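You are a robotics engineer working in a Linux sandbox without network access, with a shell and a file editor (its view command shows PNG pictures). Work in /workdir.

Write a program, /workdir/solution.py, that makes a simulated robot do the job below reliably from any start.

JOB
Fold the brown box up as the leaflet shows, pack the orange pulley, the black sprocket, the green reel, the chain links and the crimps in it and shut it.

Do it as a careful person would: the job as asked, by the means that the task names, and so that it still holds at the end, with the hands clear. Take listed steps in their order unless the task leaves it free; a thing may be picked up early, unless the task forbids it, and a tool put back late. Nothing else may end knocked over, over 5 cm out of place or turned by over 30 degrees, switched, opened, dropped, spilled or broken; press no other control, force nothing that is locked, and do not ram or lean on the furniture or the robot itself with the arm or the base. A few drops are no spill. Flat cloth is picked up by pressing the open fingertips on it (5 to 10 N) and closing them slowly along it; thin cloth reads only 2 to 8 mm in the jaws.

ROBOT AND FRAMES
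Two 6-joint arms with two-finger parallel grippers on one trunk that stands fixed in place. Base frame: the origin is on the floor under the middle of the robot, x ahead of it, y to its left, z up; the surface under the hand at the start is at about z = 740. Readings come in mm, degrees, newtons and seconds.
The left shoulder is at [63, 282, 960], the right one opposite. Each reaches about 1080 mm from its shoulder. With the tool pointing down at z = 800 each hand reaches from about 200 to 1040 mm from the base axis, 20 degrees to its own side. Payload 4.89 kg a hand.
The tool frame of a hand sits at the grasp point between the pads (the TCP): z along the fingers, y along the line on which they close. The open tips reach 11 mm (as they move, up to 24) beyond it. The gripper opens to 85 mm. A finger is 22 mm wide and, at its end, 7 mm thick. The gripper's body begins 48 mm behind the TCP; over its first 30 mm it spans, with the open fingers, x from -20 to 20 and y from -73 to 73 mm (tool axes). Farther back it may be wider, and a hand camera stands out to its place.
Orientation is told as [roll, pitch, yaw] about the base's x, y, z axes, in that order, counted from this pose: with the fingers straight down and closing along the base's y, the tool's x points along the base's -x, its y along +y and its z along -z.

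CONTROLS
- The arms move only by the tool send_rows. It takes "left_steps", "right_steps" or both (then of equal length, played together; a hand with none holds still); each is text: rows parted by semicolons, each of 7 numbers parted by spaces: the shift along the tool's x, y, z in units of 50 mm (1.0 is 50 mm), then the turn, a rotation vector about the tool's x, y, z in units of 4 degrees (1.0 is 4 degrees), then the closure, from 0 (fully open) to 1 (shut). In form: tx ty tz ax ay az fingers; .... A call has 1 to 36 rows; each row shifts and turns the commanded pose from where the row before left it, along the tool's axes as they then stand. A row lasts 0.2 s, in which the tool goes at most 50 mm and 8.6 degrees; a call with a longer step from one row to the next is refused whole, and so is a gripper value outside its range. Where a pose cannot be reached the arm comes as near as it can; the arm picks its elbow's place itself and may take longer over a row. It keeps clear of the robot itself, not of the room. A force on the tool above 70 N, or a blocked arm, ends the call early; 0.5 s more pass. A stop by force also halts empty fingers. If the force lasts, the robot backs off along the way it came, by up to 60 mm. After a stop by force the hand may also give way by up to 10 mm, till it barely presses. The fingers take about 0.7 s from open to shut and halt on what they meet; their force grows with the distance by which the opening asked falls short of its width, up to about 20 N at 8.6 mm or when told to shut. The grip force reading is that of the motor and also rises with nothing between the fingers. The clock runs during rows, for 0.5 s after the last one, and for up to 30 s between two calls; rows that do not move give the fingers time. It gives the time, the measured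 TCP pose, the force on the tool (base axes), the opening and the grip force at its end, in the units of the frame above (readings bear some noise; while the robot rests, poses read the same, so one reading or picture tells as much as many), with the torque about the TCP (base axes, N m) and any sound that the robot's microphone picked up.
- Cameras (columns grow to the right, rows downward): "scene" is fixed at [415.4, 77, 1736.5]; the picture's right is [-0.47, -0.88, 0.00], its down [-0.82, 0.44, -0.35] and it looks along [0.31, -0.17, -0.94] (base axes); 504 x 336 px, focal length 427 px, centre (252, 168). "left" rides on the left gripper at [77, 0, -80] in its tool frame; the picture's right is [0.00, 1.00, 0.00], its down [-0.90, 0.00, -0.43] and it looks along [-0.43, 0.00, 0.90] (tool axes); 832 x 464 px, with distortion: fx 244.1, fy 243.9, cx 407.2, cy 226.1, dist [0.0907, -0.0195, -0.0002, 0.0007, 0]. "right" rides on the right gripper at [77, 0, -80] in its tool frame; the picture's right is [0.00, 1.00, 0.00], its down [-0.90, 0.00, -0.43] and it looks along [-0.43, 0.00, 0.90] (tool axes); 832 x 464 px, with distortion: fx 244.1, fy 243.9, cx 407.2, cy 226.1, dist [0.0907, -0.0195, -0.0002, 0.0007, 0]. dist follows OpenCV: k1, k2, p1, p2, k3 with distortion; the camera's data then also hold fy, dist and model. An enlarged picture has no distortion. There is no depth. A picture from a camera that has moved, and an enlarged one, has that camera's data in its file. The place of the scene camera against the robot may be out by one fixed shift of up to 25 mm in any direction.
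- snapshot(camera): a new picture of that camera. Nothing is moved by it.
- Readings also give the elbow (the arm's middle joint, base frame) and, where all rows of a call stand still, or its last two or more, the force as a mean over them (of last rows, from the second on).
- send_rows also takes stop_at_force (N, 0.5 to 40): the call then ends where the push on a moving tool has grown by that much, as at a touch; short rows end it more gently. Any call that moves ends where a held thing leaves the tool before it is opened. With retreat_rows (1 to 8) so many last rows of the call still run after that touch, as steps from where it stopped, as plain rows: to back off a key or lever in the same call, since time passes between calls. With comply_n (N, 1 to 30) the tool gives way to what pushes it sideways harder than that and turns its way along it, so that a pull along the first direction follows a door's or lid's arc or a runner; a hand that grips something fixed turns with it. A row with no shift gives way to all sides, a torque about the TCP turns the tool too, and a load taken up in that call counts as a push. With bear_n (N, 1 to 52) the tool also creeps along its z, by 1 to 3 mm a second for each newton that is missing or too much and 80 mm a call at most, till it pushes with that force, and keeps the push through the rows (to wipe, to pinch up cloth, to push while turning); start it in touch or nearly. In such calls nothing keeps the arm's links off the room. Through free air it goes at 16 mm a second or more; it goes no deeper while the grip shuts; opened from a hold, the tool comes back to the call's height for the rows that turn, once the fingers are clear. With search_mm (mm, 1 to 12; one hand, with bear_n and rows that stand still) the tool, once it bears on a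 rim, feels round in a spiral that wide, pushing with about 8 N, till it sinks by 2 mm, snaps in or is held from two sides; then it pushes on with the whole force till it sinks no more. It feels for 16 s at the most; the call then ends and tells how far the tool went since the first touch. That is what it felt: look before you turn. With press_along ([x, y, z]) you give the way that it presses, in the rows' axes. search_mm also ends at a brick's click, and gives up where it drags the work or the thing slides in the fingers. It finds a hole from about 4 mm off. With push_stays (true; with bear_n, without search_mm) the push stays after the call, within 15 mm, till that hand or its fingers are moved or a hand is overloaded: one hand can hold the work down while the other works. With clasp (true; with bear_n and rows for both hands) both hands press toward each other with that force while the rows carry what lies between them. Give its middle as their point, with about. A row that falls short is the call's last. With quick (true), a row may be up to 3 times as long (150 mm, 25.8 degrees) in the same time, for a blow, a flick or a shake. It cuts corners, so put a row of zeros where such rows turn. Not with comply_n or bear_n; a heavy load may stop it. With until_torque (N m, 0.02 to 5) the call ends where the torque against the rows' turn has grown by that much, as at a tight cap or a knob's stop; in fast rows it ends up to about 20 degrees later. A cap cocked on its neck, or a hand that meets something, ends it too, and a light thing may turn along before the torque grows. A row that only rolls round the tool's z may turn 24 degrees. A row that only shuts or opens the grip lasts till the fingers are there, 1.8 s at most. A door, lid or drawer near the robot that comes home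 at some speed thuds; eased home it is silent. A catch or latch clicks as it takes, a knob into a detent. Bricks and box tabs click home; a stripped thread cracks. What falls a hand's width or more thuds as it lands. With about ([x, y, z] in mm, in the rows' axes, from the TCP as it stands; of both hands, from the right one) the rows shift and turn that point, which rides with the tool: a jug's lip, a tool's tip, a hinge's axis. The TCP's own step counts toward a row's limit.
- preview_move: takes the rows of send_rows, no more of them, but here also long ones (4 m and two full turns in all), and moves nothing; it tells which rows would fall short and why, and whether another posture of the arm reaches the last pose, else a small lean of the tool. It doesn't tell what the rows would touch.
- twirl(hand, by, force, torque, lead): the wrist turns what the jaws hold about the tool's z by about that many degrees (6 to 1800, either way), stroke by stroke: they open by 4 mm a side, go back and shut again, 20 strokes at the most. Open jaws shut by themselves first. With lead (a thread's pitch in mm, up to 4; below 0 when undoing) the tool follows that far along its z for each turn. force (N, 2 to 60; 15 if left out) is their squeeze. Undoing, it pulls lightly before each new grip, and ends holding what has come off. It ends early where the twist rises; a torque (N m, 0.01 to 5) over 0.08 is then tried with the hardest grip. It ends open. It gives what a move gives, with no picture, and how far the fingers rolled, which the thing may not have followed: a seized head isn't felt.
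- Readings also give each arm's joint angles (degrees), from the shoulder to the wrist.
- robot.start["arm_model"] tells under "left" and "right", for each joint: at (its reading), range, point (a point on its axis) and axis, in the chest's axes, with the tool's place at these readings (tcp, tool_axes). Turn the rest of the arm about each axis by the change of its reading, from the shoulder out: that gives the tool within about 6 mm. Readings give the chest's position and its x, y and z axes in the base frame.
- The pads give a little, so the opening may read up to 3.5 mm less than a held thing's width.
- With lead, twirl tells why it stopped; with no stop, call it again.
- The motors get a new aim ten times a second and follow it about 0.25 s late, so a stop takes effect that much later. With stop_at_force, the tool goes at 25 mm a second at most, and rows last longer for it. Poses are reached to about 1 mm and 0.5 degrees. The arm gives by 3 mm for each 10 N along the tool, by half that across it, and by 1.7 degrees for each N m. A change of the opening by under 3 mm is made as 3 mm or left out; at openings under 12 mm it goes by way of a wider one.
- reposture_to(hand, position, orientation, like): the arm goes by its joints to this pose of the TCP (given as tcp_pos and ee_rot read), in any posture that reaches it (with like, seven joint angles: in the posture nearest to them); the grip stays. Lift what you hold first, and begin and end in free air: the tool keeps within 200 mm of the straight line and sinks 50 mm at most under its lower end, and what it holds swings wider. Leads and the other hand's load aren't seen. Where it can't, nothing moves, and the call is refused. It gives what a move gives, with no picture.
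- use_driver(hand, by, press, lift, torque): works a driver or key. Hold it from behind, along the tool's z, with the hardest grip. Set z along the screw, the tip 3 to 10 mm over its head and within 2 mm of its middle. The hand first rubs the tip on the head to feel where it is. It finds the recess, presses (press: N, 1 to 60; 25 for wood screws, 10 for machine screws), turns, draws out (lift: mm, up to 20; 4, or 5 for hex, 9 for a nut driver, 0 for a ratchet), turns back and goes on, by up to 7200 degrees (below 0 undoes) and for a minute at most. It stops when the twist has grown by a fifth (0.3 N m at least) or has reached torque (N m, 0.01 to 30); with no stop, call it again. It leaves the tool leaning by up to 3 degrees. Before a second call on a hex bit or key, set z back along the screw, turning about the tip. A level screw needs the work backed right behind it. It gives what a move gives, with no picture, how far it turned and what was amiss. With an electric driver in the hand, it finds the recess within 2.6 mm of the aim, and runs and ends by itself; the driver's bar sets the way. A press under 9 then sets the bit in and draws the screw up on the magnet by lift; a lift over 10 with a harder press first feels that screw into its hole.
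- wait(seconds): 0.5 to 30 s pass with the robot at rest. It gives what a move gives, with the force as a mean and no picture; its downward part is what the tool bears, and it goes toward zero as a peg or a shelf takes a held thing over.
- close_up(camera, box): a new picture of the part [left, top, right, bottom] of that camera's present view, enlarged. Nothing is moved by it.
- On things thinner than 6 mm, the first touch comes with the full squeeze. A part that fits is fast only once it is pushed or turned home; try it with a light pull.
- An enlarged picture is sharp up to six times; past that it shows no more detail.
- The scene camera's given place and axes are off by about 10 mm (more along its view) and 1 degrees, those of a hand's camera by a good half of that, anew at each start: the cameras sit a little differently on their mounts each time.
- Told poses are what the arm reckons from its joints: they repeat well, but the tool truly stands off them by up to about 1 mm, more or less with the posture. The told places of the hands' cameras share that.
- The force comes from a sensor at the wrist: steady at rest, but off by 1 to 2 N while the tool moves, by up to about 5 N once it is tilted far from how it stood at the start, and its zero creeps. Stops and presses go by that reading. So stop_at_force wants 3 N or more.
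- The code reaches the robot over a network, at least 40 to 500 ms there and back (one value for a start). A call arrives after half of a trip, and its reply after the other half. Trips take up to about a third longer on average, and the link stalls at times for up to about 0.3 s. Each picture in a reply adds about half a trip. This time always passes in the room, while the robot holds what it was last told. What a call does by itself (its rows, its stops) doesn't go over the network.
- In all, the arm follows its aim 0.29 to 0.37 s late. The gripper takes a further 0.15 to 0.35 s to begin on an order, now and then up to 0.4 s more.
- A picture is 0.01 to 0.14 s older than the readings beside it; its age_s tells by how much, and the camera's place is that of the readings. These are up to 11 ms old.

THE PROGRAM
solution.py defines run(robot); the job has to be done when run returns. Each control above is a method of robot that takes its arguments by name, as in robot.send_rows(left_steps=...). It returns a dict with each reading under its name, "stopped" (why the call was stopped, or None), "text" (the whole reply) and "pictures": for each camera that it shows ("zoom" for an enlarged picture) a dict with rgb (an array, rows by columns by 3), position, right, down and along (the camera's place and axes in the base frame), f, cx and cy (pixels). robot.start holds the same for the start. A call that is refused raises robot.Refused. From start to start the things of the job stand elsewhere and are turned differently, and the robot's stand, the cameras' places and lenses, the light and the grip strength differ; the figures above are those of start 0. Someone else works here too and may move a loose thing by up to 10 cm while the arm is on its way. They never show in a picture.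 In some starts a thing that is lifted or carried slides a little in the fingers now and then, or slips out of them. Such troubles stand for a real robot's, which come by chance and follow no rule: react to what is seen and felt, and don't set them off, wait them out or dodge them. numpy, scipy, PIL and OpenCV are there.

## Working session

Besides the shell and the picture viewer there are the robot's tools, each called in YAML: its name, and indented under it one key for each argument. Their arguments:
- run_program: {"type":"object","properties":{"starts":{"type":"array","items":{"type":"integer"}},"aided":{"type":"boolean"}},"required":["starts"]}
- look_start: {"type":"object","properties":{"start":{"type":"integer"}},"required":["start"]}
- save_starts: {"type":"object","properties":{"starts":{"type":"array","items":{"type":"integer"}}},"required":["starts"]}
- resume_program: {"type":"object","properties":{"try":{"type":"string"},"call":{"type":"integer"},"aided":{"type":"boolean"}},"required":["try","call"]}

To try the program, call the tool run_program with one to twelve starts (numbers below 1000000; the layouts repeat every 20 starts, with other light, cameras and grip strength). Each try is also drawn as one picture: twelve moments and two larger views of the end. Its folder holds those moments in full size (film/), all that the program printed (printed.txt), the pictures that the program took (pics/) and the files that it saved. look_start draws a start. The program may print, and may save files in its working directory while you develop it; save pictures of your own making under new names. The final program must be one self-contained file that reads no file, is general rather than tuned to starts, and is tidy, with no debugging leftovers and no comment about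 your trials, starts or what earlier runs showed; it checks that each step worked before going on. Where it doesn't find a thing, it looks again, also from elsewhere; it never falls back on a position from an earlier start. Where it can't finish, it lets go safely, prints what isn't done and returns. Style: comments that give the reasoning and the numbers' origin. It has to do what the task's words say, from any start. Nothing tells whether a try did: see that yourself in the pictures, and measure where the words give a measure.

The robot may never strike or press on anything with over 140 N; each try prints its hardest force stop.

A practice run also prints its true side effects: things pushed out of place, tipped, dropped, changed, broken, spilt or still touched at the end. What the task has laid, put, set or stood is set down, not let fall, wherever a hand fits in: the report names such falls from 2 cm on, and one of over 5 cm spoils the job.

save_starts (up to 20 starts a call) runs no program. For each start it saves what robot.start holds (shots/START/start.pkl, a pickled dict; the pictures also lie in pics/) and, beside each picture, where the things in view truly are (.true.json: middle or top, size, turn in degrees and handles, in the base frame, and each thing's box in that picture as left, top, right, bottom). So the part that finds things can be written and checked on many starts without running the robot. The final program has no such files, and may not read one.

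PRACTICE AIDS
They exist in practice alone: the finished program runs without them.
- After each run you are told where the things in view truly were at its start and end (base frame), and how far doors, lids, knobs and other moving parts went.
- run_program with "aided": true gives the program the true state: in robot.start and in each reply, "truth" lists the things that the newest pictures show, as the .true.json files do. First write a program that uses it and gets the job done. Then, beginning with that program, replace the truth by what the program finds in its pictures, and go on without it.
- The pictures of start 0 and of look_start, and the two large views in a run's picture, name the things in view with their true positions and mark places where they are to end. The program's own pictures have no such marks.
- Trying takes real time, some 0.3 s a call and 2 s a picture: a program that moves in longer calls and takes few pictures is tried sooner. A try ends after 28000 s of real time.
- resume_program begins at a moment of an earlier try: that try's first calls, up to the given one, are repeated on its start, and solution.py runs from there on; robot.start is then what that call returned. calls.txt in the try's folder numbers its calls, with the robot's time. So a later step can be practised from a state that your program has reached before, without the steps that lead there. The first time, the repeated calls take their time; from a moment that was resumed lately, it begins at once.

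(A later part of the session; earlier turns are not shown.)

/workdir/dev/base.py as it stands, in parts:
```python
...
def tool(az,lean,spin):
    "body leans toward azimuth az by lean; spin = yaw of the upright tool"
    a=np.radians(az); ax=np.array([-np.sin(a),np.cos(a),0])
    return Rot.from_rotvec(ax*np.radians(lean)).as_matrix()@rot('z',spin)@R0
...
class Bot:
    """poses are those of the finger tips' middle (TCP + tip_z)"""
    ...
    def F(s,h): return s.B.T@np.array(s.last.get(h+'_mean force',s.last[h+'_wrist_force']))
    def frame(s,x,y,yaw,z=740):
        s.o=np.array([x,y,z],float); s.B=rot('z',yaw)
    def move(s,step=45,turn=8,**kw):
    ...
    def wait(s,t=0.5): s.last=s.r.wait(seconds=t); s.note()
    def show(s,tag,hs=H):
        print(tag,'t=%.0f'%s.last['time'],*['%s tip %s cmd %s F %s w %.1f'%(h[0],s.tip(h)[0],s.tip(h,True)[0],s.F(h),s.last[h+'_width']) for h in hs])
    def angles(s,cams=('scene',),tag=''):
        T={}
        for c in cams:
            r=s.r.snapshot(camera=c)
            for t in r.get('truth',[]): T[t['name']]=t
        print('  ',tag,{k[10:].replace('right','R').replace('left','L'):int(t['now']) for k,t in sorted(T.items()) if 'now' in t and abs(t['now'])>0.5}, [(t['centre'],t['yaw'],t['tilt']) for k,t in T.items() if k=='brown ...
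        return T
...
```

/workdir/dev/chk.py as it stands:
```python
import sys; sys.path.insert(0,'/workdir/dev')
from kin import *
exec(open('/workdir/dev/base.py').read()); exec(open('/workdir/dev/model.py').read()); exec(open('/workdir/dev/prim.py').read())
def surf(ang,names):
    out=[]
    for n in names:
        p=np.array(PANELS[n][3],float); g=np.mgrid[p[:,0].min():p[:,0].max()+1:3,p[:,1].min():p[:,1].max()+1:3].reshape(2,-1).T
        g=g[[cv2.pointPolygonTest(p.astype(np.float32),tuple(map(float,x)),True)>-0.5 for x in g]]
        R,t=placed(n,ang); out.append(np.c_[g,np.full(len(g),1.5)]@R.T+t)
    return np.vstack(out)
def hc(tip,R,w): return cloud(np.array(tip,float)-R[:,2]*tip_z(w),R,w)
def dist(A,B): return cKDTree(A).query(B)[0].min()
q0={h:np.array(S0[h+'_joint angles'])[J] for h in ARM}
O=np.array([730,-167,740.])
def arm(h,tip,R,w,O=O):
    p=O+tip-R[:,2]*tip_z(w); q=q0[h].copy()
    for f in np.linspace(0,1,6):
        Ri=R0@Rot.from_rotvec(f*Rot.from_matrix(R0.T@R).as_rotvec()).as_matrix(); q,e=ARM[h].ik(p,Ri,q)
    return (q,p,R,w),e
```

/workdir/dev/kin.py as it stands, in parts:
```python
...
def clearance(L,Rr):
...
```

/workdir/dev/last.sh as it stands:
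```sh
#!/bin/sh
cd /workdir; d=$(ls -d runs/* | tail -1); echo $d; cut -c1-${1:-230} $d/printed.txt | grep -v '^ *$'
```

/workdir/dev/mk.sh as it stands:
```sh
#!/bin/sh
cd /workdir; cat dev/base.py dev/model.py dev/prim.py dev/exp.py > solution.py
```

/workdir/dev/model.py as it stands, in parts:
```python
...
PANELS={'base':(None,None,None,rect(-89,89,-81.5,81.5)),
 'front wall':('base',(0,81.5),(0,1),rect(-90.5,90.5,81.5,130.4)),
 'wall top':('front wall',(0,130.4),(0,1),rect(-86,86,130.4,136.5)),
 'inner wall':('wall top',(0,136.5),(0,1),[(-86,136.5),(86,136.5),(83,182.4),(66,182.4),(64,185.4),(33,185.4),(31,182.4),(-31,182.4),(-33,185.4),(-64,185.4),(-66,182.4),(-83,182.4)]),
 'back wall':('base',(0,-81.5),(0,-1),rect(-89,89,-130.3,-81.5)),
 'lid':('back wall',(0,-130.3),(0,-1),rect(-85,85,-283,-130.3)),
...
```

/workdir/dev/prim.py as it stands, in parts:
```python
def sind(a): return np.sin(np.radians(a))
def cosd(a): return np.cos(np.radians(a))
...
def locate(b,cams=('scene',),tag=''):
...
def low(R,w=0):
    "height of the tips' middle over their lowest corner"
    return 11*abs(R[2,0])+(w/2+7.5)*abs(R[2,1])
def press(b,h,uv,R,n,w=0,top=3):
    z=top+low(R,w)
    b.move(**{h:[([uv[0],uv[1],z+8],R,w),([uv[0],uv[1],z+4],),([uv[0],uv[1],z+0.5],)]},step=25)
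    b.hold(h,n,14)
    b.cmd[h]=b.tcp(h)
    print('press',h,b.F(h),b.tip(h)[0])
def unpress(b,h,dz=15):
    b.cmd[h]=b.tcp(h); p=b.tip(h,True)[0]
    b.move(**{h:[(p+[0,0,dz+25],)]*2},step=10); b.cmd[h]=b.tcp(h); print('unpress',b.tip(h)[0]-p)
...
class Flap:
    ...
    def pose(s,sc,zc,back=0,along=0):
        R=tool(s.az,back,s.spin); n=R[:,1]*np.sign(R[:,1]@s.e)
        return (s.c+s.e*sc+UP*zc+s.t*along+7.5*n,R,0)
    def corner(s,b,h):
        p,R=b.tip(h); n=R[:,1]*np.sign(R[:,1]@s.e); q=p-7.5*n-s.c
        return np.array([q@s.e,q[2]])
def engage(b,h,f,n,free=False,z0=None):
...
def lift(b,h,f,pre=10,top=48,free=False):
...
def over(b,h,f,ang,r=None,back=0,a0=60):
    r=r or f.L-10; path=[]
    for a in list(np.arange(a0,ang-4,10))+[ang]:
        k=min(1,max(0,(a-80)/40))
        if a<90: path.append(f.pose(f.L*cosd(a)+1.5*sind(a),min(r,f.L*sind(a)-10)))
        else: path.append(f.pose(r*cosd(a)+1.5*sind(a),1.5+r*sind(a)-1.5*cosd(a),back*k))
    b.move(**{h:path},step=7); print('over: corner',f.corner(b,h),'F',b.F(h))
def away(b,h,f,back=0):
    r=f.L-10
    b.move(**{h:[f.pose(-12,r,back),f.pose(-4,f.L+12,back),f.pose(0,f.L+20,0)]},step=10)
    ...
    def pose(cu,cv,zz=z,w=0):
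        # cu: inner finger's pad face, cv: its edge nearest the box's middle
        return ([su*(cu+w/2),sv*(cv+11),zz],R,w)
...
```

View /workdir/start0/pics/000_scene.png

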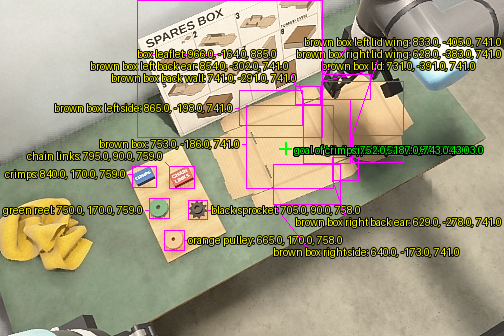

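View /workdir/pics/leaf.png

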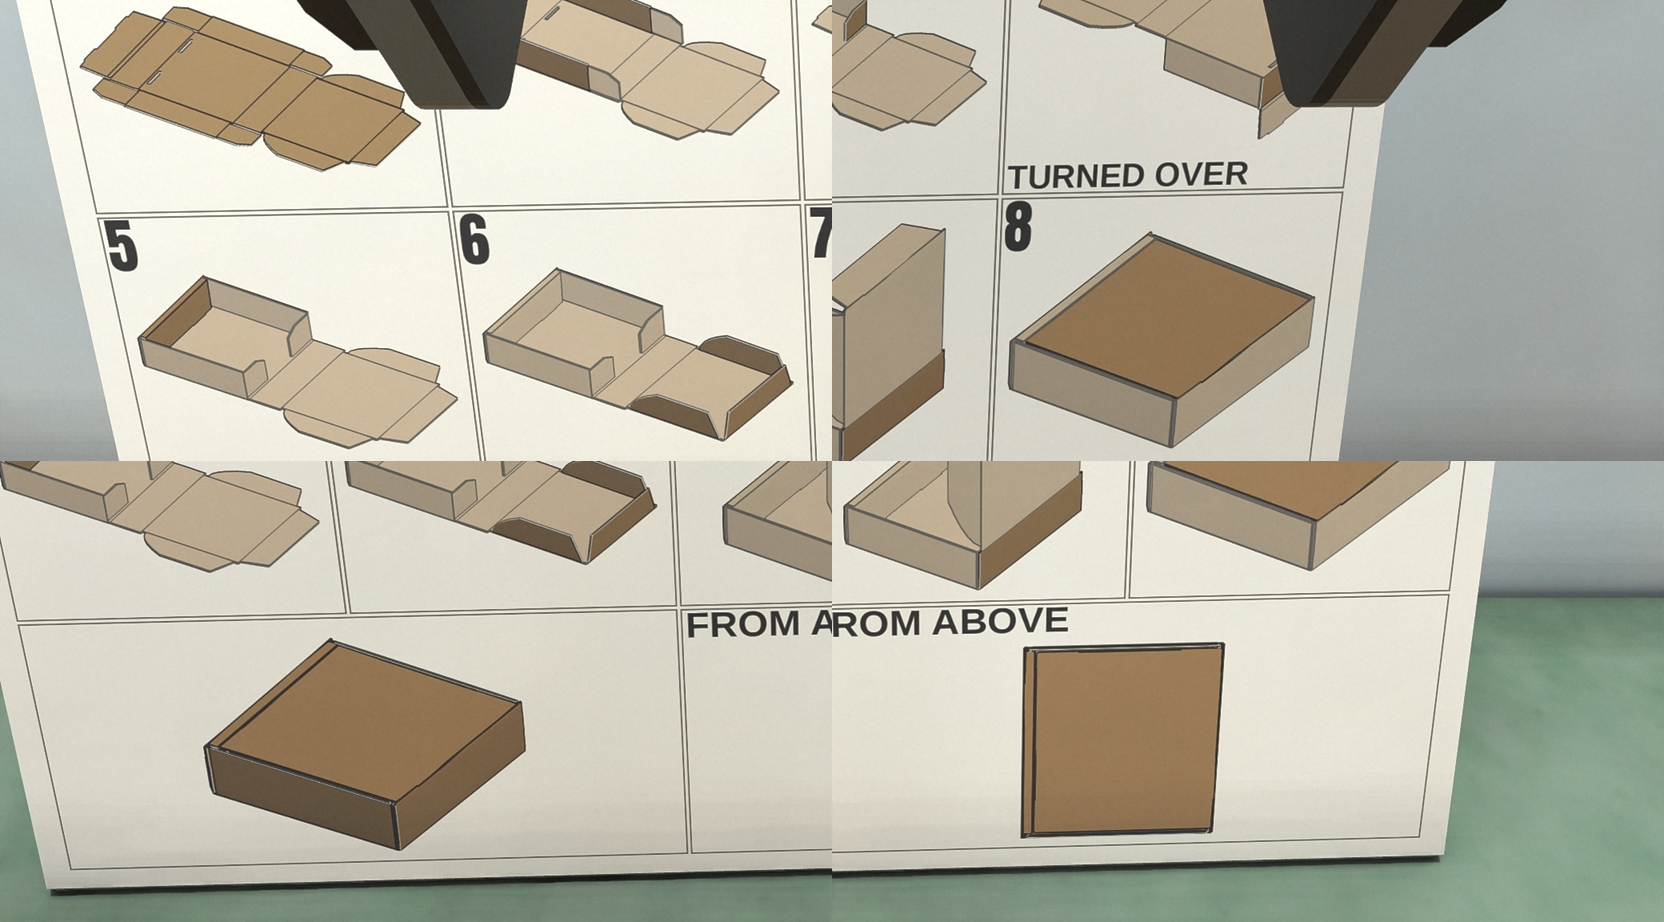

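View /workdir/runs/024_start2/film.png

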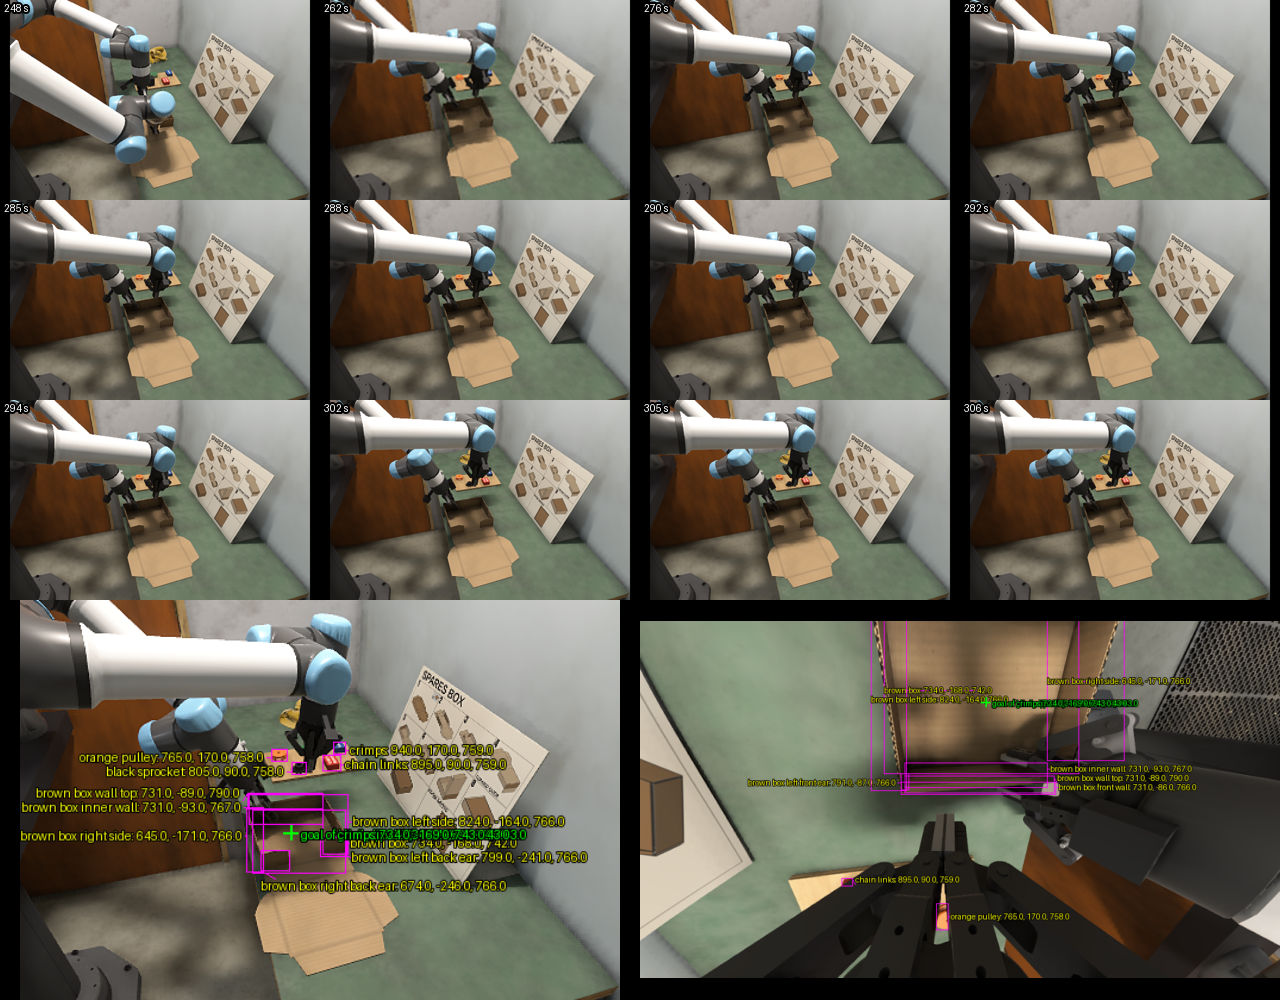

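```bash
cd /workdir; cat > /tmp/c1.py <<'E'
exec(open('/workdir/dev/chk.py').read())
ang={'left side':89,'right side':89,'front wall':90,'wall top':85,'inner wall':95}
for s in('left','right'): ang[s+' front ear']=90; ang[s+' back ear']=95
tray=surf(ang,[n for n in PANELS if 'side' in n or 'ear' in n or n in('front wall','wall top','inner wall')])
for O in ([734,-70,740.],[760,-70,740.],[534,-20,740.]):
  O=np.array(O)
  for v,lean,spin in ((-180,37,0),(-200,37,0),(-220,37,0),(-200,45,0),(-220,45,0),(-240,45,0)):
    RL=tool(90,lean,spin); tip=np.array([0,v,3+low(RL)])
    L,e=arm('left',tip,RL,0,O); out=[]
    for f in (Flap((-85,-235),180,40,90),Flap((85,-235),0,40,90),Flap((0,-283),270,38,0)):
        m=[]
        for sc,zc,back in ((49,0,0),(0,30,0),(-25,8,0)):
            p,R,w=f.pose(sc,zc,back); Rr,e2=arm('right',p,R,0,O); m.append(clearance(L,Rr)+(Rr[0][2],))
        out.append(np.min(m,0))
    print(O[:2],v,lean,'e %.1f elbow %.0f tray %.0f'%(e,L[0][2],dist(tray,hc(tip,RL,0))),*out)
E
python3 /tmp/c1.py
```

```text
[734. -70.] -180 37 e 0.0 elbow 50 tray 21 [ 37.2  39.2 103.7] [37.2 39.2 58.2] [29.4 47.7 91.9]
[734. -70.] -200 37 e 0.0 elbow 45 tray 29 [ 28.5  26.1 103.7] [28.5 26.  58.2] [12.  27.7 91.9]
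[734. -70.] -220 37 e 0.0 elbow 40 tray 45 [  9.7  16.9 103.7] [ 9.7 16.9 58.2] [ 1.1  7.9 91.9]
[734. -70.] -200 45 e 0.0 elbow 50 tray 26 [ 36.5  35.3 103.7] [36.5 35.3 58.2] [24.  42.1 91.9]
[734. -70.] -220 45 e 0.0 elbow 45 tray 41 [ 21.1  23.1 103.7] [21.1 23.1 58.2] [ 5.9 22.3 91.9]
[734. -70.] -240 45 e 0.0 elbow 40 tray 60 [  1.9  15.5 103.7] [ 1.9 15.5 58.2] [ 1.   2.6 91.9]
[760. -70.] -180 37 e 0.0 elbow 42 tray 21 [37.2 39.2 99. ] [37.2 39.2 50.2] [29.4 47.7 86.7]
[760. -70.] -200 37 e 0.0 elbow 37 tray 29 [28.5 26.1 99. ] [28.5 26.  50.2] [12.  27.7 86.7]
[760. -70.] -220 37 e 0.0 elbow 31 tray 45 [ 9.7 16.9 99. ] [ 9.7 16.9 50.2] [ 1.1  7.9 86.7]
[760. -70.] -200 45 e 0.0 elbow 42 tray 26 [36.5 35.3 99. ] [36.5 35.3 50.2] [24.  42.1 86.7]
[760. -70.] -220 45 e 0.0 elbow 37 tray 41 [21.1 23.1 99. ] [21.1 23.1 50.2] [ 5.9 22.3 86.7]
[760. -70.] -240 45 e 317.9 elbow 92 tray 60 [ 1.9 15.5 99. ] [ 1.9 15.5 50.2] [ 1.   3.6 86.7]
[534. -20.] -180 37 e 0.0 elbow 95 tray 21 [ 37.2  39.2 133.8] [ 37.2  39.2 100.1] [ 29.4  47.7 125.1]
[534. -20.] -200 37 e 0.0 elbow 92 tray 29 [ 28.5  26.1 133.8] [ 28.5  26.  100.1] [ 12.   27.7 125.1]
[534. -20.] -220 37 e 0.0 elbow 89 tray 45 [  9.7  16.9 133.8] [  9.7  16.9 100.1] [  1.1   7.9 125.1]
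[534. -20.] -200 45 e 0.0 elbow 94 tray 26 [ 36.5  35.3 133.8] [ 36.5  35.3 100.1] [ 24.   42.1 125.1]
[534. -20.] -220 45 e 0.0 elbow 91 tray 41 [ 21.1  23.1 133.8] [ 21.1  23.1 100.1] [  5.9  22.3 125.1]
[534. -20.] -240 45 e 0.0 elbow 88 tray 60 [  1.9  15.5 133.8] [  1.9  15.5 100.1] [  1.    2.6 125.1]
```

```bash
cd /workdir; cat > dev/exp.py <<'E'
def run(robot):
    b=Bot(robot); locate(b,('scene','left')); h='left'; R=tool(180,25,0)
    b.move(right=[([55,-60,130],),([-60,-250,120],tool(0,0,90))])
    b.move(left=[([-10,78.3,25],R,30),([-10,78.3,25],R,0),([-10,78.3,25],R,0)],step=10); b.show('grip')
    b.frame(734,-70,0)
    b.move(left=[([-10,78.3,25],R,0)],step=15,turn=2); b.show('moved')
    b.move(left=[([-10,78.3,25],R,30)]*2+[([-10,78.3,100],R,30)],step=20); locate(b,('scene','left'))
    RL=tool(90,42,0)
    b.move(right=[([-160,-280,100],tool(0,0,90))],left=[([0,-60,110],RL,0),([0,-200,70],)])
    press(b,'left',(0,-200),RL,48); locate(b,('scene','right'))
    for su in (-1,1):
        f=Flap((85*su,-235),90-90*su,40,90)
        lift(b,'right',f,free=su<0,pre=10 if su>0 else 7)
        over(b,'right',f,150); b.wait(8); b.angles(('right',)); away(b,'right',f); locate(b,('scene','right'))
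        if su<0: b.move(right=[([-90,-260,90],),([140,-260,90],)])
    b.move(right=[([80,-270,90],),([0,-335,60],tool(0,0,0))])
    f=Flap((0,-283),270,38,0)
    lift(b,'right',f)
    over(b,'right',f,150); b.wait(8); b.angles(('right',)); away(b,'right',f); locate(b,('scene','right'))
    print(' '*1500)
E
dev/mk.sh
```

```text
(no output)
```

resume_program:
  try: "024_start2"
  call: 200
  aided: true

```text
start 2: the program ran to its end; ended at 413 s after 44 calls; force stops 0; side effects: spares box lid is still touched; picture: runs/025_start2/film.png
truly, at the start (base frame, mm): brown box middle [828.0, -193.0, 741.0], turned -176.0 degrees; orange pulley middle [765.0, 170.0, 758.0], turned -90.0 degrees; brown box inside top [828.0, -194.0, 743.0], turned -176.0 degrees; black sprocket middle [805.0, 90.0, 758.0], turned -90.0 degrees; green reel middle [850.0, 170.0, 759.0], turned -90.0 degrees; chain links middle [895.0, 90.0, 759.0], turned -90.0 degrees; crimps middle [940.0, 170.0, 759.0], turned -90.0 degrees; brown box right back ear middle [723.0, -306.0, 741.0], turned to 0.0 degrees (shut 90.0, open 0.0); brown box right side middle [715.0, -201.0, 741.0], turned to 0.0 degrees (shut 90.0, open 0.0); brown box right lid wing middle [742.0, -409.0, 741.0], turned to 0.0 degrees (shut 90.0, open 0.0); brown box right front ear middle [707.0, -94.0, 741.0], turned to -0.0 degrees (shut 90.0, open 0.0); brown box back wall middle [836.0, -298.0, 741.0], turned to -0.0 degrees (shut 90.0, open 0.0); brown box lid middle [844.0, -398.0, 741.0], turned to 0.0 degrees (shut 90.0, open 0.0); brown box front wall middle [820.0, -87.0, 741.0], turned to -0.0 degrees (shut 90.0, open 0.0); brown box wall top middle [817.0, -60.0, 741.0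], turned to -0.0 degrees (shut 90.0, open 0.0); brown box inner wall middle [815.0, -33.0, 741.0], turned to 0.0 degrees (shut 90.0, open 0.0)
truly, at the end (base frame, mm): brown box middle [737.0, -69.0, 742.0], turned -180.0 degrees; orange pulley middle [765.0, 170.0, 758.0], turned -90.0 degrees; brown box inside top [737.0, -71.0, 743.0], turned -180.0 degrees; black sprocket middle [805.0, 90.0, 758.0], turned -90.0 degrees; green reel middle [850.0, 170.0, 759.0], turned -90.0 degrees; chain links middle [895.0, 90.0, 759.0], turned -90.0 degrees; crimps middle [940.0, 170.0, 759.0], turned -90.0 degrees; brown box lid middle [738.0, -276.0, 741.0], turned to 0.1 degrees (shut 90.0, open 0.0); brown box lid flap middle [738.0, -354.0, 761.0], turned to 83.7 degrees (shut 90.0, open 0.0); brown box back wall middle [737.0, -175.0, 741.0], turned to -0.1 degrees (shut 90.0, open 0.0); brown box right lid wing middle [651.0, -279.0, 760.0], turned to 81.7 degrees (shut 90.0, open 0.0); brown box left lid wing middle [824.0, -279.0, 760.0], turned to 83.5 degrees (shut 90.0, open 0.0); brown box right back ear middle [675.0, -146.0, 766.0], turned to 93.5 degrees (shut 90.0, open 0.0); brown box left back ear middle [800.0, -145.0, 766.0], turned to 95.4 degrees (shut 90.0, open 0.0); brown box right side middle [647.0, -70.0, 766.0], turned to 88.8 degrees (shut 90.0, open 0.0); brown box left side middle [826.0, -69.0, 766.0], turned to 88.8 degrees (shut 90.0, open 0.0)
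truly, parts that move: brown box right back ear turns from 90 (shut) to 0 (open) degrees: 0 at the start, 0 to 93.5 on the way, 93.5 at the end; brown box right side turns from 90 (shut) to 0 (open) degrees: 0 at the start, 0 to 88.8 on the way, 88.8 at the end; brown box right lid wing turns from 90 (shut) to 0 (open) degrees: 0 at the start, 0 to 138.1 on the way, 81.7 at the end; brown box right front ear turns from 90 (shut) to 0 (open) degrees: -0 at the start, -0 to 89.6 on the way, 89.6 at the end; brown box back wall turns from 90 (shut) to 0 (open) degrees: -0 at the start, -0.1 to -0 on the way, -0.1 at the end; brown box lid turns from 90 (shut) to 0 (open) degrees: 0 at the start, 0 to 0.1 on the way, 0.1 at the end; brown box front wall turns from 90 (shut) to 0 (open) degrees: -0 at the start, -0 to 90 on the way, 89.5 at the end; brown box wall top turns from 90 (shut) to 0 (open) degrees: -0 at the start, -0 to 83 on the way, 81.2 at the end
side': 88} [([737.0, -69.0, 742.0], -180.0, 0)]
    {'L back ear': 95, 'L side': 88, 'R back ear': 93, 'R lid wing': 81, 'R side': 88} [([737.0, -69.0, 742.0], -180.0, 0)]
lift: z0 -0.6 [35.6  1.4] F 18 -> [23.4 28.5] F [11.  -0.7  4.4]
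over: corner [-25.6  20. ] F [ 0.9 -0.   4.8]
    {'L back ear': 95, 'L lid wing': 140, 'L side': 88, 'R back ear': 93, 'R lid wing': 81, 'R side': 88} [([737.0, -70.0, 742.0], -180.0, 0)]
    {'L back ear': 95, 'L lid wing': 83, 'L side': 88, 'R back ear': 93, 'R lid wing': 81, 'R side': 88} [([737.0, -70.0, 742.0], -180.0, 0)]
lift: z0 -0.5 [35.8  0.1] F 20 -> [24.  27.1] F [ -2.1 -14.4   8.9]
over: corner [-22.9  18.6] F [-0.6 -1.7  3.7]
    {'L back ear': 95, 'L lid wing': 83, 'L side': 88, 'lid flap': 141, 'R back ear': 93, 'R lid wing': 81, 'R side': 88} [([737.0, -69.0, 742.0], -180.0, 0)]
    {'L back ear': 95, 'L lid wing': 83, 'L side': 88, 'lid flap': 83, 'R back ear': 93, 'R lid wing': 81, 'R side': 88} [([737.0, -69.0, 742.0], -180.0, 0)]
```

```bash
cd /workdir; dev/last.sh 300
```

```text
runs/025_start2
    {'front wall': 89, 'inner wall': 96, 'L back ear': 95, 'L front ear': 89, 'L side': 88, 'R back ear': 93, 'R front ear': 89, 'R side': 88, 'wall top': 83} [([734.0, -168.0, 742.0], -178.0, 0)]
grip t=313 l tip [-9.4 78.3 25. ] cmd [-10.   78.3  25. ] F [-0.2 -1.   3.2] w 9.7 r tip [ -60.5 -248.4  119.2] cmd [ -60. -250.  120.] F [ 0.1 -0.1 -0.1] w 0.0
moved t=315 l tip [-9.8 78.4 24.8] cmd [-10.   78.3  25. ] F [-1.1 -2.4  4.4] w 9.7 r tip [ -50.8 -348.2  119.2] cmd [ -50.2 -349.7  120. ] F [0.  0.1 0. ] w 0.0
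    {'front wall': 89, 'inner wall': 97, 'L front ear': 89, 'L side': 88, 'R back ear': 93, 'R front ear': 89, 'R side': 88, 'wall top': 81} [([734.0, -69.0, 742.0], -180.0, 0)]
press left [-10.4   3.4  37.9] [   0.1 -199.7    4.9]
    {'L back ear': 95, 'L side': 88, 'R back ear': 93, 'R side': 88} [([734.0, -69.0, 742.0], -180.0, 0)]
lift: z0 -3.0 [40.5 -4.4] F 21 -> [26.7 23.5] F [-15.5  -1.9   8.8]
over: corner [-25.2  19.2] F [-1.1 -0.2  5.5]
    {'L back ear': 95, 'L side': 88, 'R back ear': 93, 'R lid wing': 138, 'R side': 88} [([737.0, -69.0, 742.0], -180.0, 0)]
    {'L back ear': 95, 'L side': 88, 'R back ear': 93, 'R lid wing': 81, 'R side': 88} [([737.0, -69.0, 742.0], -180.0, 0)]
lift: z0 -0.6 [35.6  1.4] F 18 -> [23.4 28.5] F [11.  -0.7  4.4]
over: corner [-25.6  20. ] F [ 0.9 -0.   4.8]
    {'L back ear': 95, 'L lid wing': 140, 'L side': 88, 'R back ear': 93, 'R lid wing': 81, 'R side': 88} [([737.0, -70.0, 742.0], -180.0, 0)]
    {'L back ear': 95, 'L lid wing': 83, 'L side': 88, 'R back ear': 93, 'R lid wing': 81, 'R side': 88} [([737.0, -70.0, 742.0], -180.0, 0)]
lift: z0 -0.5 [35.8  0.1] F 20 -> [24.  27.1] F [ -2.1 -14.4   8.9]
over: corner [-22.9  18.6] F [-0.6 -1.7  3.7]
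    {'L back ear': 95, 'L lid wing': 83, 'L side': 88, 'lid flap': 141, 'R back ear': 93, 'R lid wing': 81, 'R side': 88} [([737.0, -69.0, 742.0], -180.0, 0)]
    {'L back ear': 95, 'L lid wing': 83, 'L side': 88, 'lid flap': 83, 'R back ear': 93, 'R lid wing': 81, 'R side': 88} [([737.0, -69.0, 742.0], -180.0, 0)]
```

```bash
cd /workdir; tail -2 runs/025_start2/calls.txt; cat > dev/exp.py <<'E'
def run(robot):
    b=Bot(robot); locate(b,('scene','right')); h='right'
    f=Flap((0,-283),270,38,0)
    b.move(right=[f.pose(20,55),f.pose(15,28)],step=15)
    over(b,h,f,178,a0=80); b.wait(10); b.angles(('right',)); away(b,h,f); b.angles(('right',))
    unpress(b,'left',30); locate(b,('scene','right'))
    RL=tool(90,30,0)
    b.move(left=[([0,-150,110],),([0,40,110],RL),([0,15,40],)])
    press(b,'left',(0,0),RL,48); locate(b,('scene','right'))
    f=Flap((0,-130.3),270,154.2,0); L=f.L
    z0=engage(b,h,f,7)
    b.move(right=f.pose(L-6,z0),step=3); print(f.corner(b,h),b.F(h))
    for a0,a1 in ((0,20),(20,40),(40,55)):
        b.move(right=[f.pose(L*cosd(a)-6,z0+L*sind(a)*(1-0.08*(a/55)**3)) for a in np.arange(a0+1,a1+0.1,1)],step=6); print(f.corner(b,h),b.F(h)); b.angles(('scene',h))
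    for s,z in ((65,130),(45,140),(20,148),(0,152),(-20,156),(-40,158),(-60,158),(-75,156)):
        b.move(right=f.pose(s,z),step=6); print(f.corner(b,h),b.F(h),b.F('left')); b.angles(('scene',h))
    print(' '*1500)
E
dev/mk.sh; cat > /tmp/c1.py <<'E'
exec(open('/workdir/dev/chk.py').read())
ang={'left side':89,'right side':89,'front wall':90,'wall top':85,'inner wall':95,'lid flap':96}
for s in('left','right'): ang[s+' front ear']=90; ang[s+' back ear']=95; ang[s+' lid wing']=83
tray=surf(ang,[n for n in PANELS if 'side' in n or 'ear' in n or n in('front wall','wall top','inner wall')])
O=np.array([737,-70,740.])
for v,lean in ((0,30),(0,37),(-10,37),(10,30),(20,20)):
    RL=tool(90,lean,0); tip=np.array([0,v,3+low(RL)]); C=hc(tip,RL,0); L,e=arm('left',tip,RL,0,O)
    out=[]
    for t1,t2 in ((60,50),(90,10),(90,20),(90,30),(75,45)):
        a=dict(ang); a['back wall']=t1; a['lid']=t2
        out.append(dist(surf(a,[n for n in PANELS if 'lid' in n]),C))
    f=Flap((0,-130.3),270,154.2,0)
    Rr,e2=arm('right',*f.pose(-75,156),O)
    print(v,lean,'tray %.0f'%dist(tray,C),np.array(out),np.array(clearance(L,Rr)))
E
python3 /tmp/c1.py
```

```text
243 412.6 s snapshot
244 413.0 s snapshot
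0 30 tray 1 [51.  58.8 43.  16.8 26.7] [58.8 78.9]
0 37 tray 1 [55.2 71.8 55.3 33.5 37.2] [69.1 95.1]
-10 37 tray 1 [51.3 61.9 47.2 25.5 34.7] [61.2 86. ]
10 30 tray 1 [54.2 68.7 51.7 25.4 35.4] [66.4 86.8]
20 20 tray 1 [55.1 60.4 34.9  9.9 21. ] [62.  64.2]
```

```bash
cd /workdir; cat > /tmp/c1.py <<'E'
exec(open('/workdir/dev/chk.py').read())
ang={'left side':89,'right side':89,'front wall':90,'wall top':85,'inner wall':95,'lid flap':96}
for s in('left','right'): ang[s+' front ear']=90; ang[s+' back ear']=95; ang[s+' lid wing']=83
tray=surf(ang,[n for n in PANELS if 'side' in n or 'ear' in n or n in('front wall','wall top','inner wall')])
O=np.array([737,-70,740.])
for v,lean,spin in ((0,15,0),(10,10,0),(-20,25,0),(20,15,-90),(20,20,-90),(10,25,-90),(0,25,-90),(10,30,-90),(30,10,-90),(10,30,90)):
    RL=tool(90,lean,spin); tip=np.array([0,v,3+low(RL)]); C=hc(tip,RL,0); L,e=arm('left',tip,RL,0,O)
    out=[]
    for t1,t2 in ((60,50),(90,10),(90,20),(90,30),(75,45)):
        a=dict(ang); a['back wall']=t1; a['lid']=t2
        out.append(dist(surf(a,[n for n in PANELS if 'lid' in n]),C))
    f=Flap((0,-130.3),270,154.2,0)
    Rr,e2=arm('right',*f.pose(-75,156),O)
    print(v,lean,spin,'tray %.0f'%dist(tray,C),np.array(out),np.array(clearance(L,Rr)),L[0])
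E
python3 /tmp/c1.py
```

```text
0 15 0 tray 14 [23.8 27.8  2.1  0.9  0.9] [28.7 33.4] [ 22.2  56.   65.5 127.4  76.1  22.9]
10 10 0 tray 15 [20.1 22.4  2.4  0.4  1.5] [21.2 27.1] [ 23.1  56.3  63.7 124.   80.8  23.4]
-20 25 0 tray 10 [31.1 29.9 11.9  0.9  2.8] [43.3 47.8] [ 20.6  56.3  68.7 134.3  66.7  22.5]
20 15 -90 tray 22 [26.9 34.7 10.6  0.8  1.3] [45.4 48.8] [ 20.8  54.6  68.2 128.3  76.  -68.5]
20 20 -90 tray 18 [39.2 45.4 18.7  1.2  5.1] [63.7 63.5] [ 19.3  54.   71.  131.9  71.2 -69.6]
10 25 -90 tray 22 [41.7 49.  22.3  2.2  7.1] [65.4 70.7] [ 18.5  54.3  72.4 135.   66.4 -69.8]
0 25 -90 tray 31 [32.6 40.3 13.7  1.4  1.1] [56.6 62.8] [ 19.2  54.9  71.2 134.8  66.5 -69. ]
10 30 -90 tray 16 [52.7 61.5 34.8  8.5 18.5] [75.3 85.8] [ 17.   54.2  74.6 138.4  61.4 -70.6]
30 10 -90 tray 17 [23.7 33.9 13.1  0.5  1.5] [37.3 42.6] [ 21.7  54.8  66.5 125.1  80.7 -68. ]
10 30 90 tray 16 [ 6.1 25.7 14.5  0.7  1.5] [25.  72.3] [ 17.   54.2  74.6 138.4  61.4 109.4]
```

```bash
cd /workdir; python3 - <<'E'
s=open('dev/exp.py').read()
s=s.replace("RL=tool(90,30,0)","RL=tool(90,30,-90)").replace("([0,-150,110],),([0,40,110],RL),([0,15,40],)","([0,-150,130],),([0,30,130],RL),([0,5,40],)").replace("(0,0),RL,48","(0,5),RL,48").replace("(-60,158),(-75,156)","(-60,158),(-75,156),(-85,156)")
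open('dev/exp.py','w').write(s)
E
dev/mk.sh
```

```text
(no output)
```

resume_program:
  try: "025_start2"
  call: 244
  aided: true

```text
start 2: the program ran to its end; ended at 493 s after 55 calls; force stops 0; side effects: spares box is still touched; picture: runs/026_start2/film.png
truly, at the start (base frame, mm): brown box middle [828.0, -193.0, 741.0], turned -176.0 degrees; orange pulley middle [765.0, 170.0, 758.0], turned -90.0 degrees; brown box inside top [828.0, -194.0, 743.0], turned -176.0 degrees; black sprocket middle [805.0, 90.0, 758.0], turned -90.0 degrees; green reel middle [850.0, 170.0, 759.0], turned -90.0 degrees; chain links middle [895.0, 90.0, 759.0], turned -90.0 degrees; crimps middle [940.0, 170.0, 759.0], turned -90.0 degrees; brown box right back ear middle [723.0, -306.0, 741.0], turned to 0.0 degrees (shut 90.0, open 0.0); brown box right side middle [715.0, -201.0, 741.0], turned to 0.0 degrees (shut 90.0, open 0.0); brown box right lid wing middle [742.0, -409.0, 741.0], turned to 0.0 degrees (shut 90.0, open 0.0); brown box right front ear middle [707.0, -94.0, 741.0], turned to -0.0 degrees (shut 90.0, open 0.0); brown box back wall middle [836.0, -298.0, 741.0], turned to -0.0 degrees (shut 90.0, open 0.0); brown box lid middle [844.0, -398.0, 741.0], turned to 0.0 degrees (shut 90.0, open 0.0); brown box front wall middle [820.0, -87.0, 741.0], turned to -0.0 degrees (shut 90.0, open 0.0); brown box wall top middle [817.0, -60.0, 741.0], turned to -0.0 degrees (shut 90.0, open 0.0); brown box inner wall middle [815.0, -33.0, 741.0], turned to 0.0 degrees (shut 90.0, open 0.0)
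truly, at the end (base frame, mm): brown box middle [738.0, -70.0, 741.0], turned -179.0 degrees; orange pulley middle [765.0, 170.0, 758.0], turned -90.0 degrees; brown box inside top [738.0, -72.0, 743.0], turned -179.0 degrees; black sprocket middle [805.0, 90.0, 758.0], turned -90.0 degrees; green reel middle [850.0, 170.0, 759.0], turned -90.0 degrees; chain links middle [895.0, 90.0, 759.0], turned -90.0 degrees; crimps middle [940.0, 170.0, 759.0], turned -90.0 degrees; brown box inner wall middle [737.0, 5.0, 767.0], turned to 97.9 degrees (shut 90.0, open 0.0); brown box front wall middle [737.0, 12.0, 766.0], turned to 89.5 degrees (shut 90.0, open 0.0); brown box wall top middle [737.0, 9.0, 790.0], turned to 81.1 degrees (shut 90.0, open 0.0); brown box right front ear middle [677.0, 8.0, 766.0], turned to 89.6 degrees (shut 90.0, open 0.0); brown box left side middle [827.0, -69.0, 766.0], turned to 88.8 degrees (shut 90.0, open 0.0); brown box right side middle [648.0, -71.0, 766.0], turned to 88.8 degrees (shut 90.0, open 0.0); brown box left back ear middle [801.0, -145.0, 766.0], turned to 95.4 degrees (shut 90.0, open 0.0); brown box right back ear middle [676.0, -147.0, 766.0], turned to 93.4 degrees (shut 90.0, open 0.0); brown box back wall middle [739.0, -176.0, 741.0], turned to 0.0 degrees (shut 90.0, open 0.0)
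truly, parts that move: brown box right back ear turns from 90 (shut) to 0 (open) degrees: 0 at the start, 0 to 93.5 on the way, 93.4 at the end; brown box right side turns from 90 (shut) to 0 (open) degrees: 0 at the start, 0 to 88.8 on the way, 88.8 at the end; brown box right lid wing turns from 90 (shut) to 0 (open) degrees: 0 at the start, 0 to 138.1 on the way, 81.7 at the end; brown box right front ear turns from 90 (shut) to 0 (open) degrees: -0 at the start, -0 to 89.6 on the way, 89.6 at the end; brown box back wall turns from 90 (shut) to 0 (open) degrees: -0 at the start, -0.1 to -0 on the way, 0 at the end; brown box lid turns from 90 (shut) to 0 (open) degrees: 0 at the start, 0 to 0.1 on the way, -0 at the end; brown box front wall turns from 90 (shut) to 0 (open) degrees: -0 at the start, -0 to 89.6 on the way, 89.5 at the end; brown box wall top turns from 90 (shut) to 0 (open) degrees: -0 at the start, -0 to 83 on the way, 81.1 at the end
ck ear': 93, 'R front ear': 89, 'R side': 88, 'wall top': 81} [([737.0, -70.0, 741.0], -180.0, 0)]
[-40.4 158.2] [-0.8 -1.  -0.6] [-8.6  1.1 46.9]
    {'front wall': 89, 'inner wall': 97, 'L back ear': 95, 'L side': 88, 'R back ear': 93, 'R front ear': 89, 'R side': 88, 'wall top': 81} [([737.0, -70.0, 741.0], -179.0, 0)]
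[-60.4 157.7] [-0.1 -1.3  0. ] [-8.7  1.  46.9]
    {'front wall': 89, 'inner wall': 97, 'L back ear': 95, 'L side': 88, 'R back ear': 93, 'R front ear': 89, 'R side': 88, 'wall top': 81} [([737.0, -70.0, 741.0], -179.0, 0)]
[-76.  155.9] [-1.  -1.2 -0.2] [-8.1  0.9 46.9]
    {'front wall': 89, 'inner wall': 97, 'L back ear': 95, 'L side': 88, 'R back ear': 93, 'R front ear': 89, 'R side': 88, 'wall top': 81} [([738.0, -70.0, 741.0], -179.0, 0)]
[-85.4 155.8] [-0.2 -1.4 -1. ] [-7.9  1.1 47. ]
    {'front wall': 89, 'inner wall': 97, 'L back ear': 95, 'L side': 88, 'R back ear': 93, 'R front ear': 89, 'R side': 88, 'wall top': 81} [([738.0, -70.0, 741.0], -179.0, 0)]
```

```bash
cd /workdir; dev/last.sh 300 | sed "s/'L back ear': 9., //; s/'R back ear': 9., //; s/'. side': 88,*//g; s/'. front ear': 89, //g"
```

```text
runs/026_start2
    {'L lid wing': 83,  'lid flap': 83, 'R lid wing': 81, } [([737.0, -69.0, 742.0], -180.0, 0)]
over: corner [-29.3   5.8] F [ 1.  -0.4  3.6]
    {'L lid wing': 83,  'lid flap': 172, 'R lid wing': 81, } [([737.0, -70.0, 742.0], -180.0, 0)]
    {'L lid wing': 83,  'lid flap': 103, 'R lid wing': 81, } [([737.0, -70.0, 742.0], -180.0, 0)]
unpress [-2.7 -1.  27.1]
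    {'L lid wing': 83,  'lid flap': 103, 'R lid wing': 81, } [([736.0, -69.0, 742.0], -180.0, 0)]
press left [-11.2   2.5  39.8] [1.  5.  6.9]
    {'front wall': 89, 'inner wall': 97,  'lid flap': 103,  'wall top': 81} [([736.0, -69.0, 741.0], -180.0, 0)]
[150.9   0.3] [-0.8 -9.2  1.8]
[138.2  52. ] [-1.  -1.  -0.9]
    {'front wall': 89, 'inner wall': 97,  'lid flap': 103,  'wall top': 81} [([736.0, -70.0, 741.0], -180.0, 0)]
[111.5  95.3] [-0.9 -1.1  0. ]
    {'front wall': 89, 'inner wall': 97,  'lid flap': 103,  'wall top': 81} [([737.0, -70.0, 741.0], -180.0, 0)]
[ 81.8 115.5] [-0.8 -1.1 -1. ]
    {'front wall': 89, 'inner wall': 97,   'wall top': 81} [([737.0, -70.0, 741.0], -180.0, 0)]
[ 64.2 129.9] [-0.4 -1.2 -0.8] [-10.    1.5  47.1]
    {'front wall': 89, 'inner wall': 97,   'wall top': 81} [([737.0, -70.0, 741.0], -180.0, 0)]
[ 44.  139.8] [-0.8 -0.9 -0.5] [-9.5  1.4 47.2]
    {'front wall': 89, 'inner wall': 97,   'wall top': 81} [([737.0, -70.0, 741.0], -180.0, 0)]
[ 19.2 147.7] [-0.5 -0.6 -0.6] [-9.3  1.3 47. ]
    {'front wall': 89, 'inner wall': 97,   'wall top': 81} [([737.0, -70.0, 741.0], -180.0, 0)]
[ -0.3 152. ] [-0.5 -1.3 -0.4] [-9.1  1.2 47.1]
    {'front wall': 89, 'inner wall': 97,   'wall top': 81} [([737.0, -70.0, 741.0], -180.0, 0)]
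[-20.7 156.2] [-0.9 -1.5 -0.5] [-8.9  1.2 47. ]
    {'front wall': 89, 'inner wall': 97,   'wall top': 81} [([737.0, -70.0, 741.0], -180.0, 0)]
[-40.4 158.2] [-0.8 -1.  -0.6] [-8.6  1.1 46.9]
    {'front wall': 89, 'inner wall': 97,   'wall top': 81} [([737.0, -70.0, 741.0], -179.0, 0)]
[-60.4 157.7] [-0.1 -1.3  0. ] [-8.7  1.  46.9]
    {'front wall': 89, 'inner wall': 97,   'wall top': 81} [([737.0, -70.0, 741.0], -179.0, 0)]
[-76.  155.9] [-1.  -1.2 -0.2] [-8.1  0.9 46.9]
    {'front wall': 89, 'inner wall': 97,   'wall top': 81} [([738.0, -70.0, 741.0], -179.0, 0)]
[-85.4 155.8] [-0.2 -1.4 -1. ] [-7.9  1.1 47. ]
    {'front wall': 89, 'inner wall': 97,   'wall top': 81} [([738.0, -70.0, 741.0], -179.0, 0)]
```

```bash
cd /workdir; grep -n . runs/026_start2/calls.txt | sed -n 245,272p | cut -c1-60 | tr '\n' ';'; python3 - <<'E'
s=open('dev/base.py').read()
s=s.replace("""print('  ',tag,{k[10:].replace('right','R').replace('left','L'):int(t['now']) for k,t in sorted(T.items()) if 'now' in t and abs(t['now'])>0.5}, [(t['centre'],t['yaw'],t['tilt']) for k,t in T.items() if k=='brown box'])""",
"""A={k[10:].replace('right','R').replace('left','L'):int(round(t['now'])) for k,t in sorted(T.items()) if 'now' in t}
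        A.update({'box':(*map(int,t['centre']),int(t['yaw']%360-180),t['tilt']) for k,t in T.items() if k=='brown box'})
        old=s.__dict__.setdefault('seen',{}); print('  ',tag,' '.join('%s=%s'%(k,v) for k,v in A.items() if old.get(k,0)!=v)); old.update(A)""")
open('dev/base.py','w').write(s)
E
```

```text
245:245 413.6 s snapshot;246:246 414.0 s snapshot;247:247 416.0 s send_rows;248:248 419.1 s send_rows;249:249 429.9 s wait;250:250 430.2 s snapshot;251:251 432.7 s send_rows;252:252 433.0 s snapshot;253:253 435.5 s send_rows;254:254 435.8 s snapshot;255:255 436.2 s snapshot;256:256 440.9 s send_rows;257:257 442.5 s send_rows;258:258 446.2 s send_rows;259:259 446.5 s snapshot;260:260 446.9 s snapshot;261:261 448.6 s send_rows;262:262 450.5 s send_rows;263:263 452.7 s send_rows;264:264 457.7 s send_rows;265:265 458.0 s snapshot;266:266 458.4 s snapshot;267:267 463.6 s send_rows;268:268 463.8 s snapshot;269:269 464.3 s snapshot;270:270 468.4 s send_rows;271:271 468.7 s snapshot;272:272 469.1 s snapshot;
```

```bash
cd /workdir; cat > dev/exp.py <<'E'
def run(robot):
    b=Bot(robot); locate(b,('scene','right','left')); h='right'
    f=Flap((0,-130.3),270,154.2,0); L=f.L
    z0=f.corner(b,h)[1]
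    b.move(right=f.pose(L-11,z0),step=3); print(f.corner(b,h),b.F(h))
    for a0,a1 in ((0,10),(10,25),(25,40),(40,55)):
        b.move(right=[f.pose(L*cosd(a)-11+min(4,a/5),z0+L*sind(a)*(1-0.08*(a/55)**3)) for a in np.arange(a0+1,a1+0.1,1)],step=6); print(f.corner(b,h),b.F(h)); b.angles(('scene',h))
    if b.seen['lid']>10:
      for s,z in ((65,130),(45,140),(20,148),(0,152),(-20,156),(-40,158),(-60,158),(-75,156),(-85,156)):
        b.move(right=f.pose(s,z),step=6); print(f.corner(b,h),b.F(h),b.F('left')); b.angles(('scene',h))
    print(' '*1500)
E
dev/mk.sh
```

```text
(no output)
```

resume_program:
  try: "026_start2"
  call: 262
  aided: true

```text
start 2: the program ran to its end; ended at 473 s after 16 calls; force stops 0; side effects: spares box is still touched; picture: runs/027_start2/film.png
truly, at the start (base frame, mm): brown box middle [828.0, -193.0, 741.0], turned -176.0 degrees; orange pulley middle [765.0, 170.0, 758.0], turned -90.0 degrees; brown box inside top [828.0, -194.0, 743.0], turned -176.0 degrees; black sprocket middle [805.0, 90.0, 758.0], turned -90.0 degrees; green reel middle [850.0, 170.0, 759.0], turned -90.0 degrees; chain links middle [895.0, 90.0, 759.0], turned -90.0 degrees; crimps middle [940.0, 170.0, 759.0], turned -90.0 degrees; brown box right back ear middle [723.0, -306.0, 741.0], turned to 0.0 degrees (shut 90.0, open 0.0); brown box right side middle [715.0, -201.0, 741.0], turned to 0.0 degrees (shut 90.0, open 0.0); brown box right lid wing middle [742.0, -409.0, 741.0], turned to 0.0 degrees (shut 90.0, open 0.0); brown box right front ear middle [707.0, -94.0, 741.0], turned to -0.0 degrees (shut 90.0, open 0.0); brown box back wall middle [836.0, -298.0, 741.0], turned to -0.0 degrees (shut 90.0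, open 0.0); brown box lid middle [844.0, -398.0, 741.0], turned to 0.0 degrees (shut 90.0, open 0.0); brown box front wall middle [820.0, -87.0, 741.0], turned to -0.0 degrees (shut 90.0, open 0.0); brown box wall top middle [817.0, -60.0, 741.0], turned to -0.0 degrees (shut 90.0, open 0.0); brown box inner wall middle [815.0, -33.0, 741.0], turned to 0.0 degrees (shut 90.0, open 0.0)
truly, at the end (base frame, mm): brown box middle [737.0, -70.0, 741.0], turned -180.0 degrees; brown box inside top [737.0, -71.0, 743.0], turned -180.0 degrees; black sprocket middle [805.0, 90.0, 758.0], turned -90.0 degrees; green reel middle [850.0, 170.0, 759.0], turned -90.0 degrees; chain links middle [895.0, 90.0, 759.0], turned -90.0 degrees; crimps middle [940.0, 170.0, 759.0], turned -90.0 degrees; brown box inner wall middle [736.0, 5.0, 767.0], turned to 97.9 degrees (shut 90.0, open 0.0); brown box front wall middle [736.0, 12.0, 766.0], turned to 89.5 degrees (shut 90.0, open 0.0); brown box wall top middle [736.0, 9.0, 790.0], turned to 81.1 degrees (shut 90.0, open 0.0); brown box left front ear middle [797.0, 9.0, 766.0], turned to 89.6 degrees (shut 90.0, open 0.0); brown box right front ear middle [676.0, 8.0, 766.0], turned to 89.6 degrees (shut 90.0, open 0.0); brown box left side middle [826.0, -69.0, 766.0], turned to 88.8 degrees (shut 90.0, open 0.0); brown box right side middle [647.0, -70.0, 766.0], turned to 88.8 degrees (shut 90.0, open 0.0); brown box left back ear middle [800.0, -145.0, 766.0], turned to 95.4 degrees (shut 90.0, open 0.0); brown box right back ear middle [675.0, -147.0, 766.0], turned to 93.5 degrees (shut 90.0, open 0.0); brown box back wall middle [738.0, -175.0, 741.0], turned to 0.0 degrees (shut 90.0, open 0.0)
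truly, parts that move: brown box right back ear turns from 90 (shut) to 0 (open) degrees: 0 at the start, 0 to 93.5 on the way, 93.5 at the end; brown box right side turns from 90 (shut) to 0 (open) degrees: 0 at the start, 0 to 88.8 on the way, 88.8 at the end; brown box right lid wing turns from 90 (shut) to 0 (open) degrees: 0 at the start, 0 to 81.7 on the way, 81.7 at the end; brown box right front ear turns from 90 (shut) to 0 (open) degrees: -0 at the start, -0 to 89.6 on the way, 89.6 at the end; brown box back wall turns from 90 (shut) to 0 (open) degrees: -0 at the start, -0.1 to -0 on the way, 0 at the end; brown box lid turns from 90 (shut) to 0 (open) degrees: 0 at the start, 0 to 0.1 on the way, -0 at the end; brown box front wall turns from 90 (shut) to 0 (open) degrees: -0 at the start, -0 to 89.5 on the way, 89.5 at the end; brown box wall top turns from 90 (shut) to 0 (open) degrees: -0 at the start, -0 to 81.2 on the way, 81.1 at the end
    front wall=90 inner wall=98 L back ear=95 L lid wing=84 L side=89 lid flap=103 R back ear=94 R lid wing=82 R side=89 wall top=81 box=(736, -70, 741, 0, 0)
[149.4   1.9] [ -1.4 -15.9   6.2]
[142.5  26.5] [-0.  -0.9 -0.6]
    lid flap=115
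[132.1  64.5] [-0.9 -0.8 -0.7]
    L front ear=90 lid flap=103 box=(737, -70, 741, 0, 0)
[110.7  95.2] [-0.3 -1.2 -1. ]
    
[ 80.8 115.7] [-0.7 -1.1 -0.3]
    R front ear=90
```

```bash
cd /workdir; dev/last.sh 300
```

```text
runs/027_start2
    front wall=90 inner wall=98 L back ear=95 L lid wing=84 L side=89 lid flap=103 R back ear=94 R lid wing=82 R side=89 wall top=81 box=(736, -70, 741, 0, 0)
[149.4   1.9] [ -1.4 -15.9   6.2]
[142.5  26.5] [-0.  -0.9 -0.6]
    lid flap=115
[132.1  64.5] [-0.9 -0.8 -0.7]
    L front ear=90 lid flap=103 box=(737, -70, 741, 0, 0)
[110.7  95.2] [-0.3 -1.2 -1. ]
[ 80.8 115.7] [-0.7 -1.1 -0.3]
    R front ear=90
```

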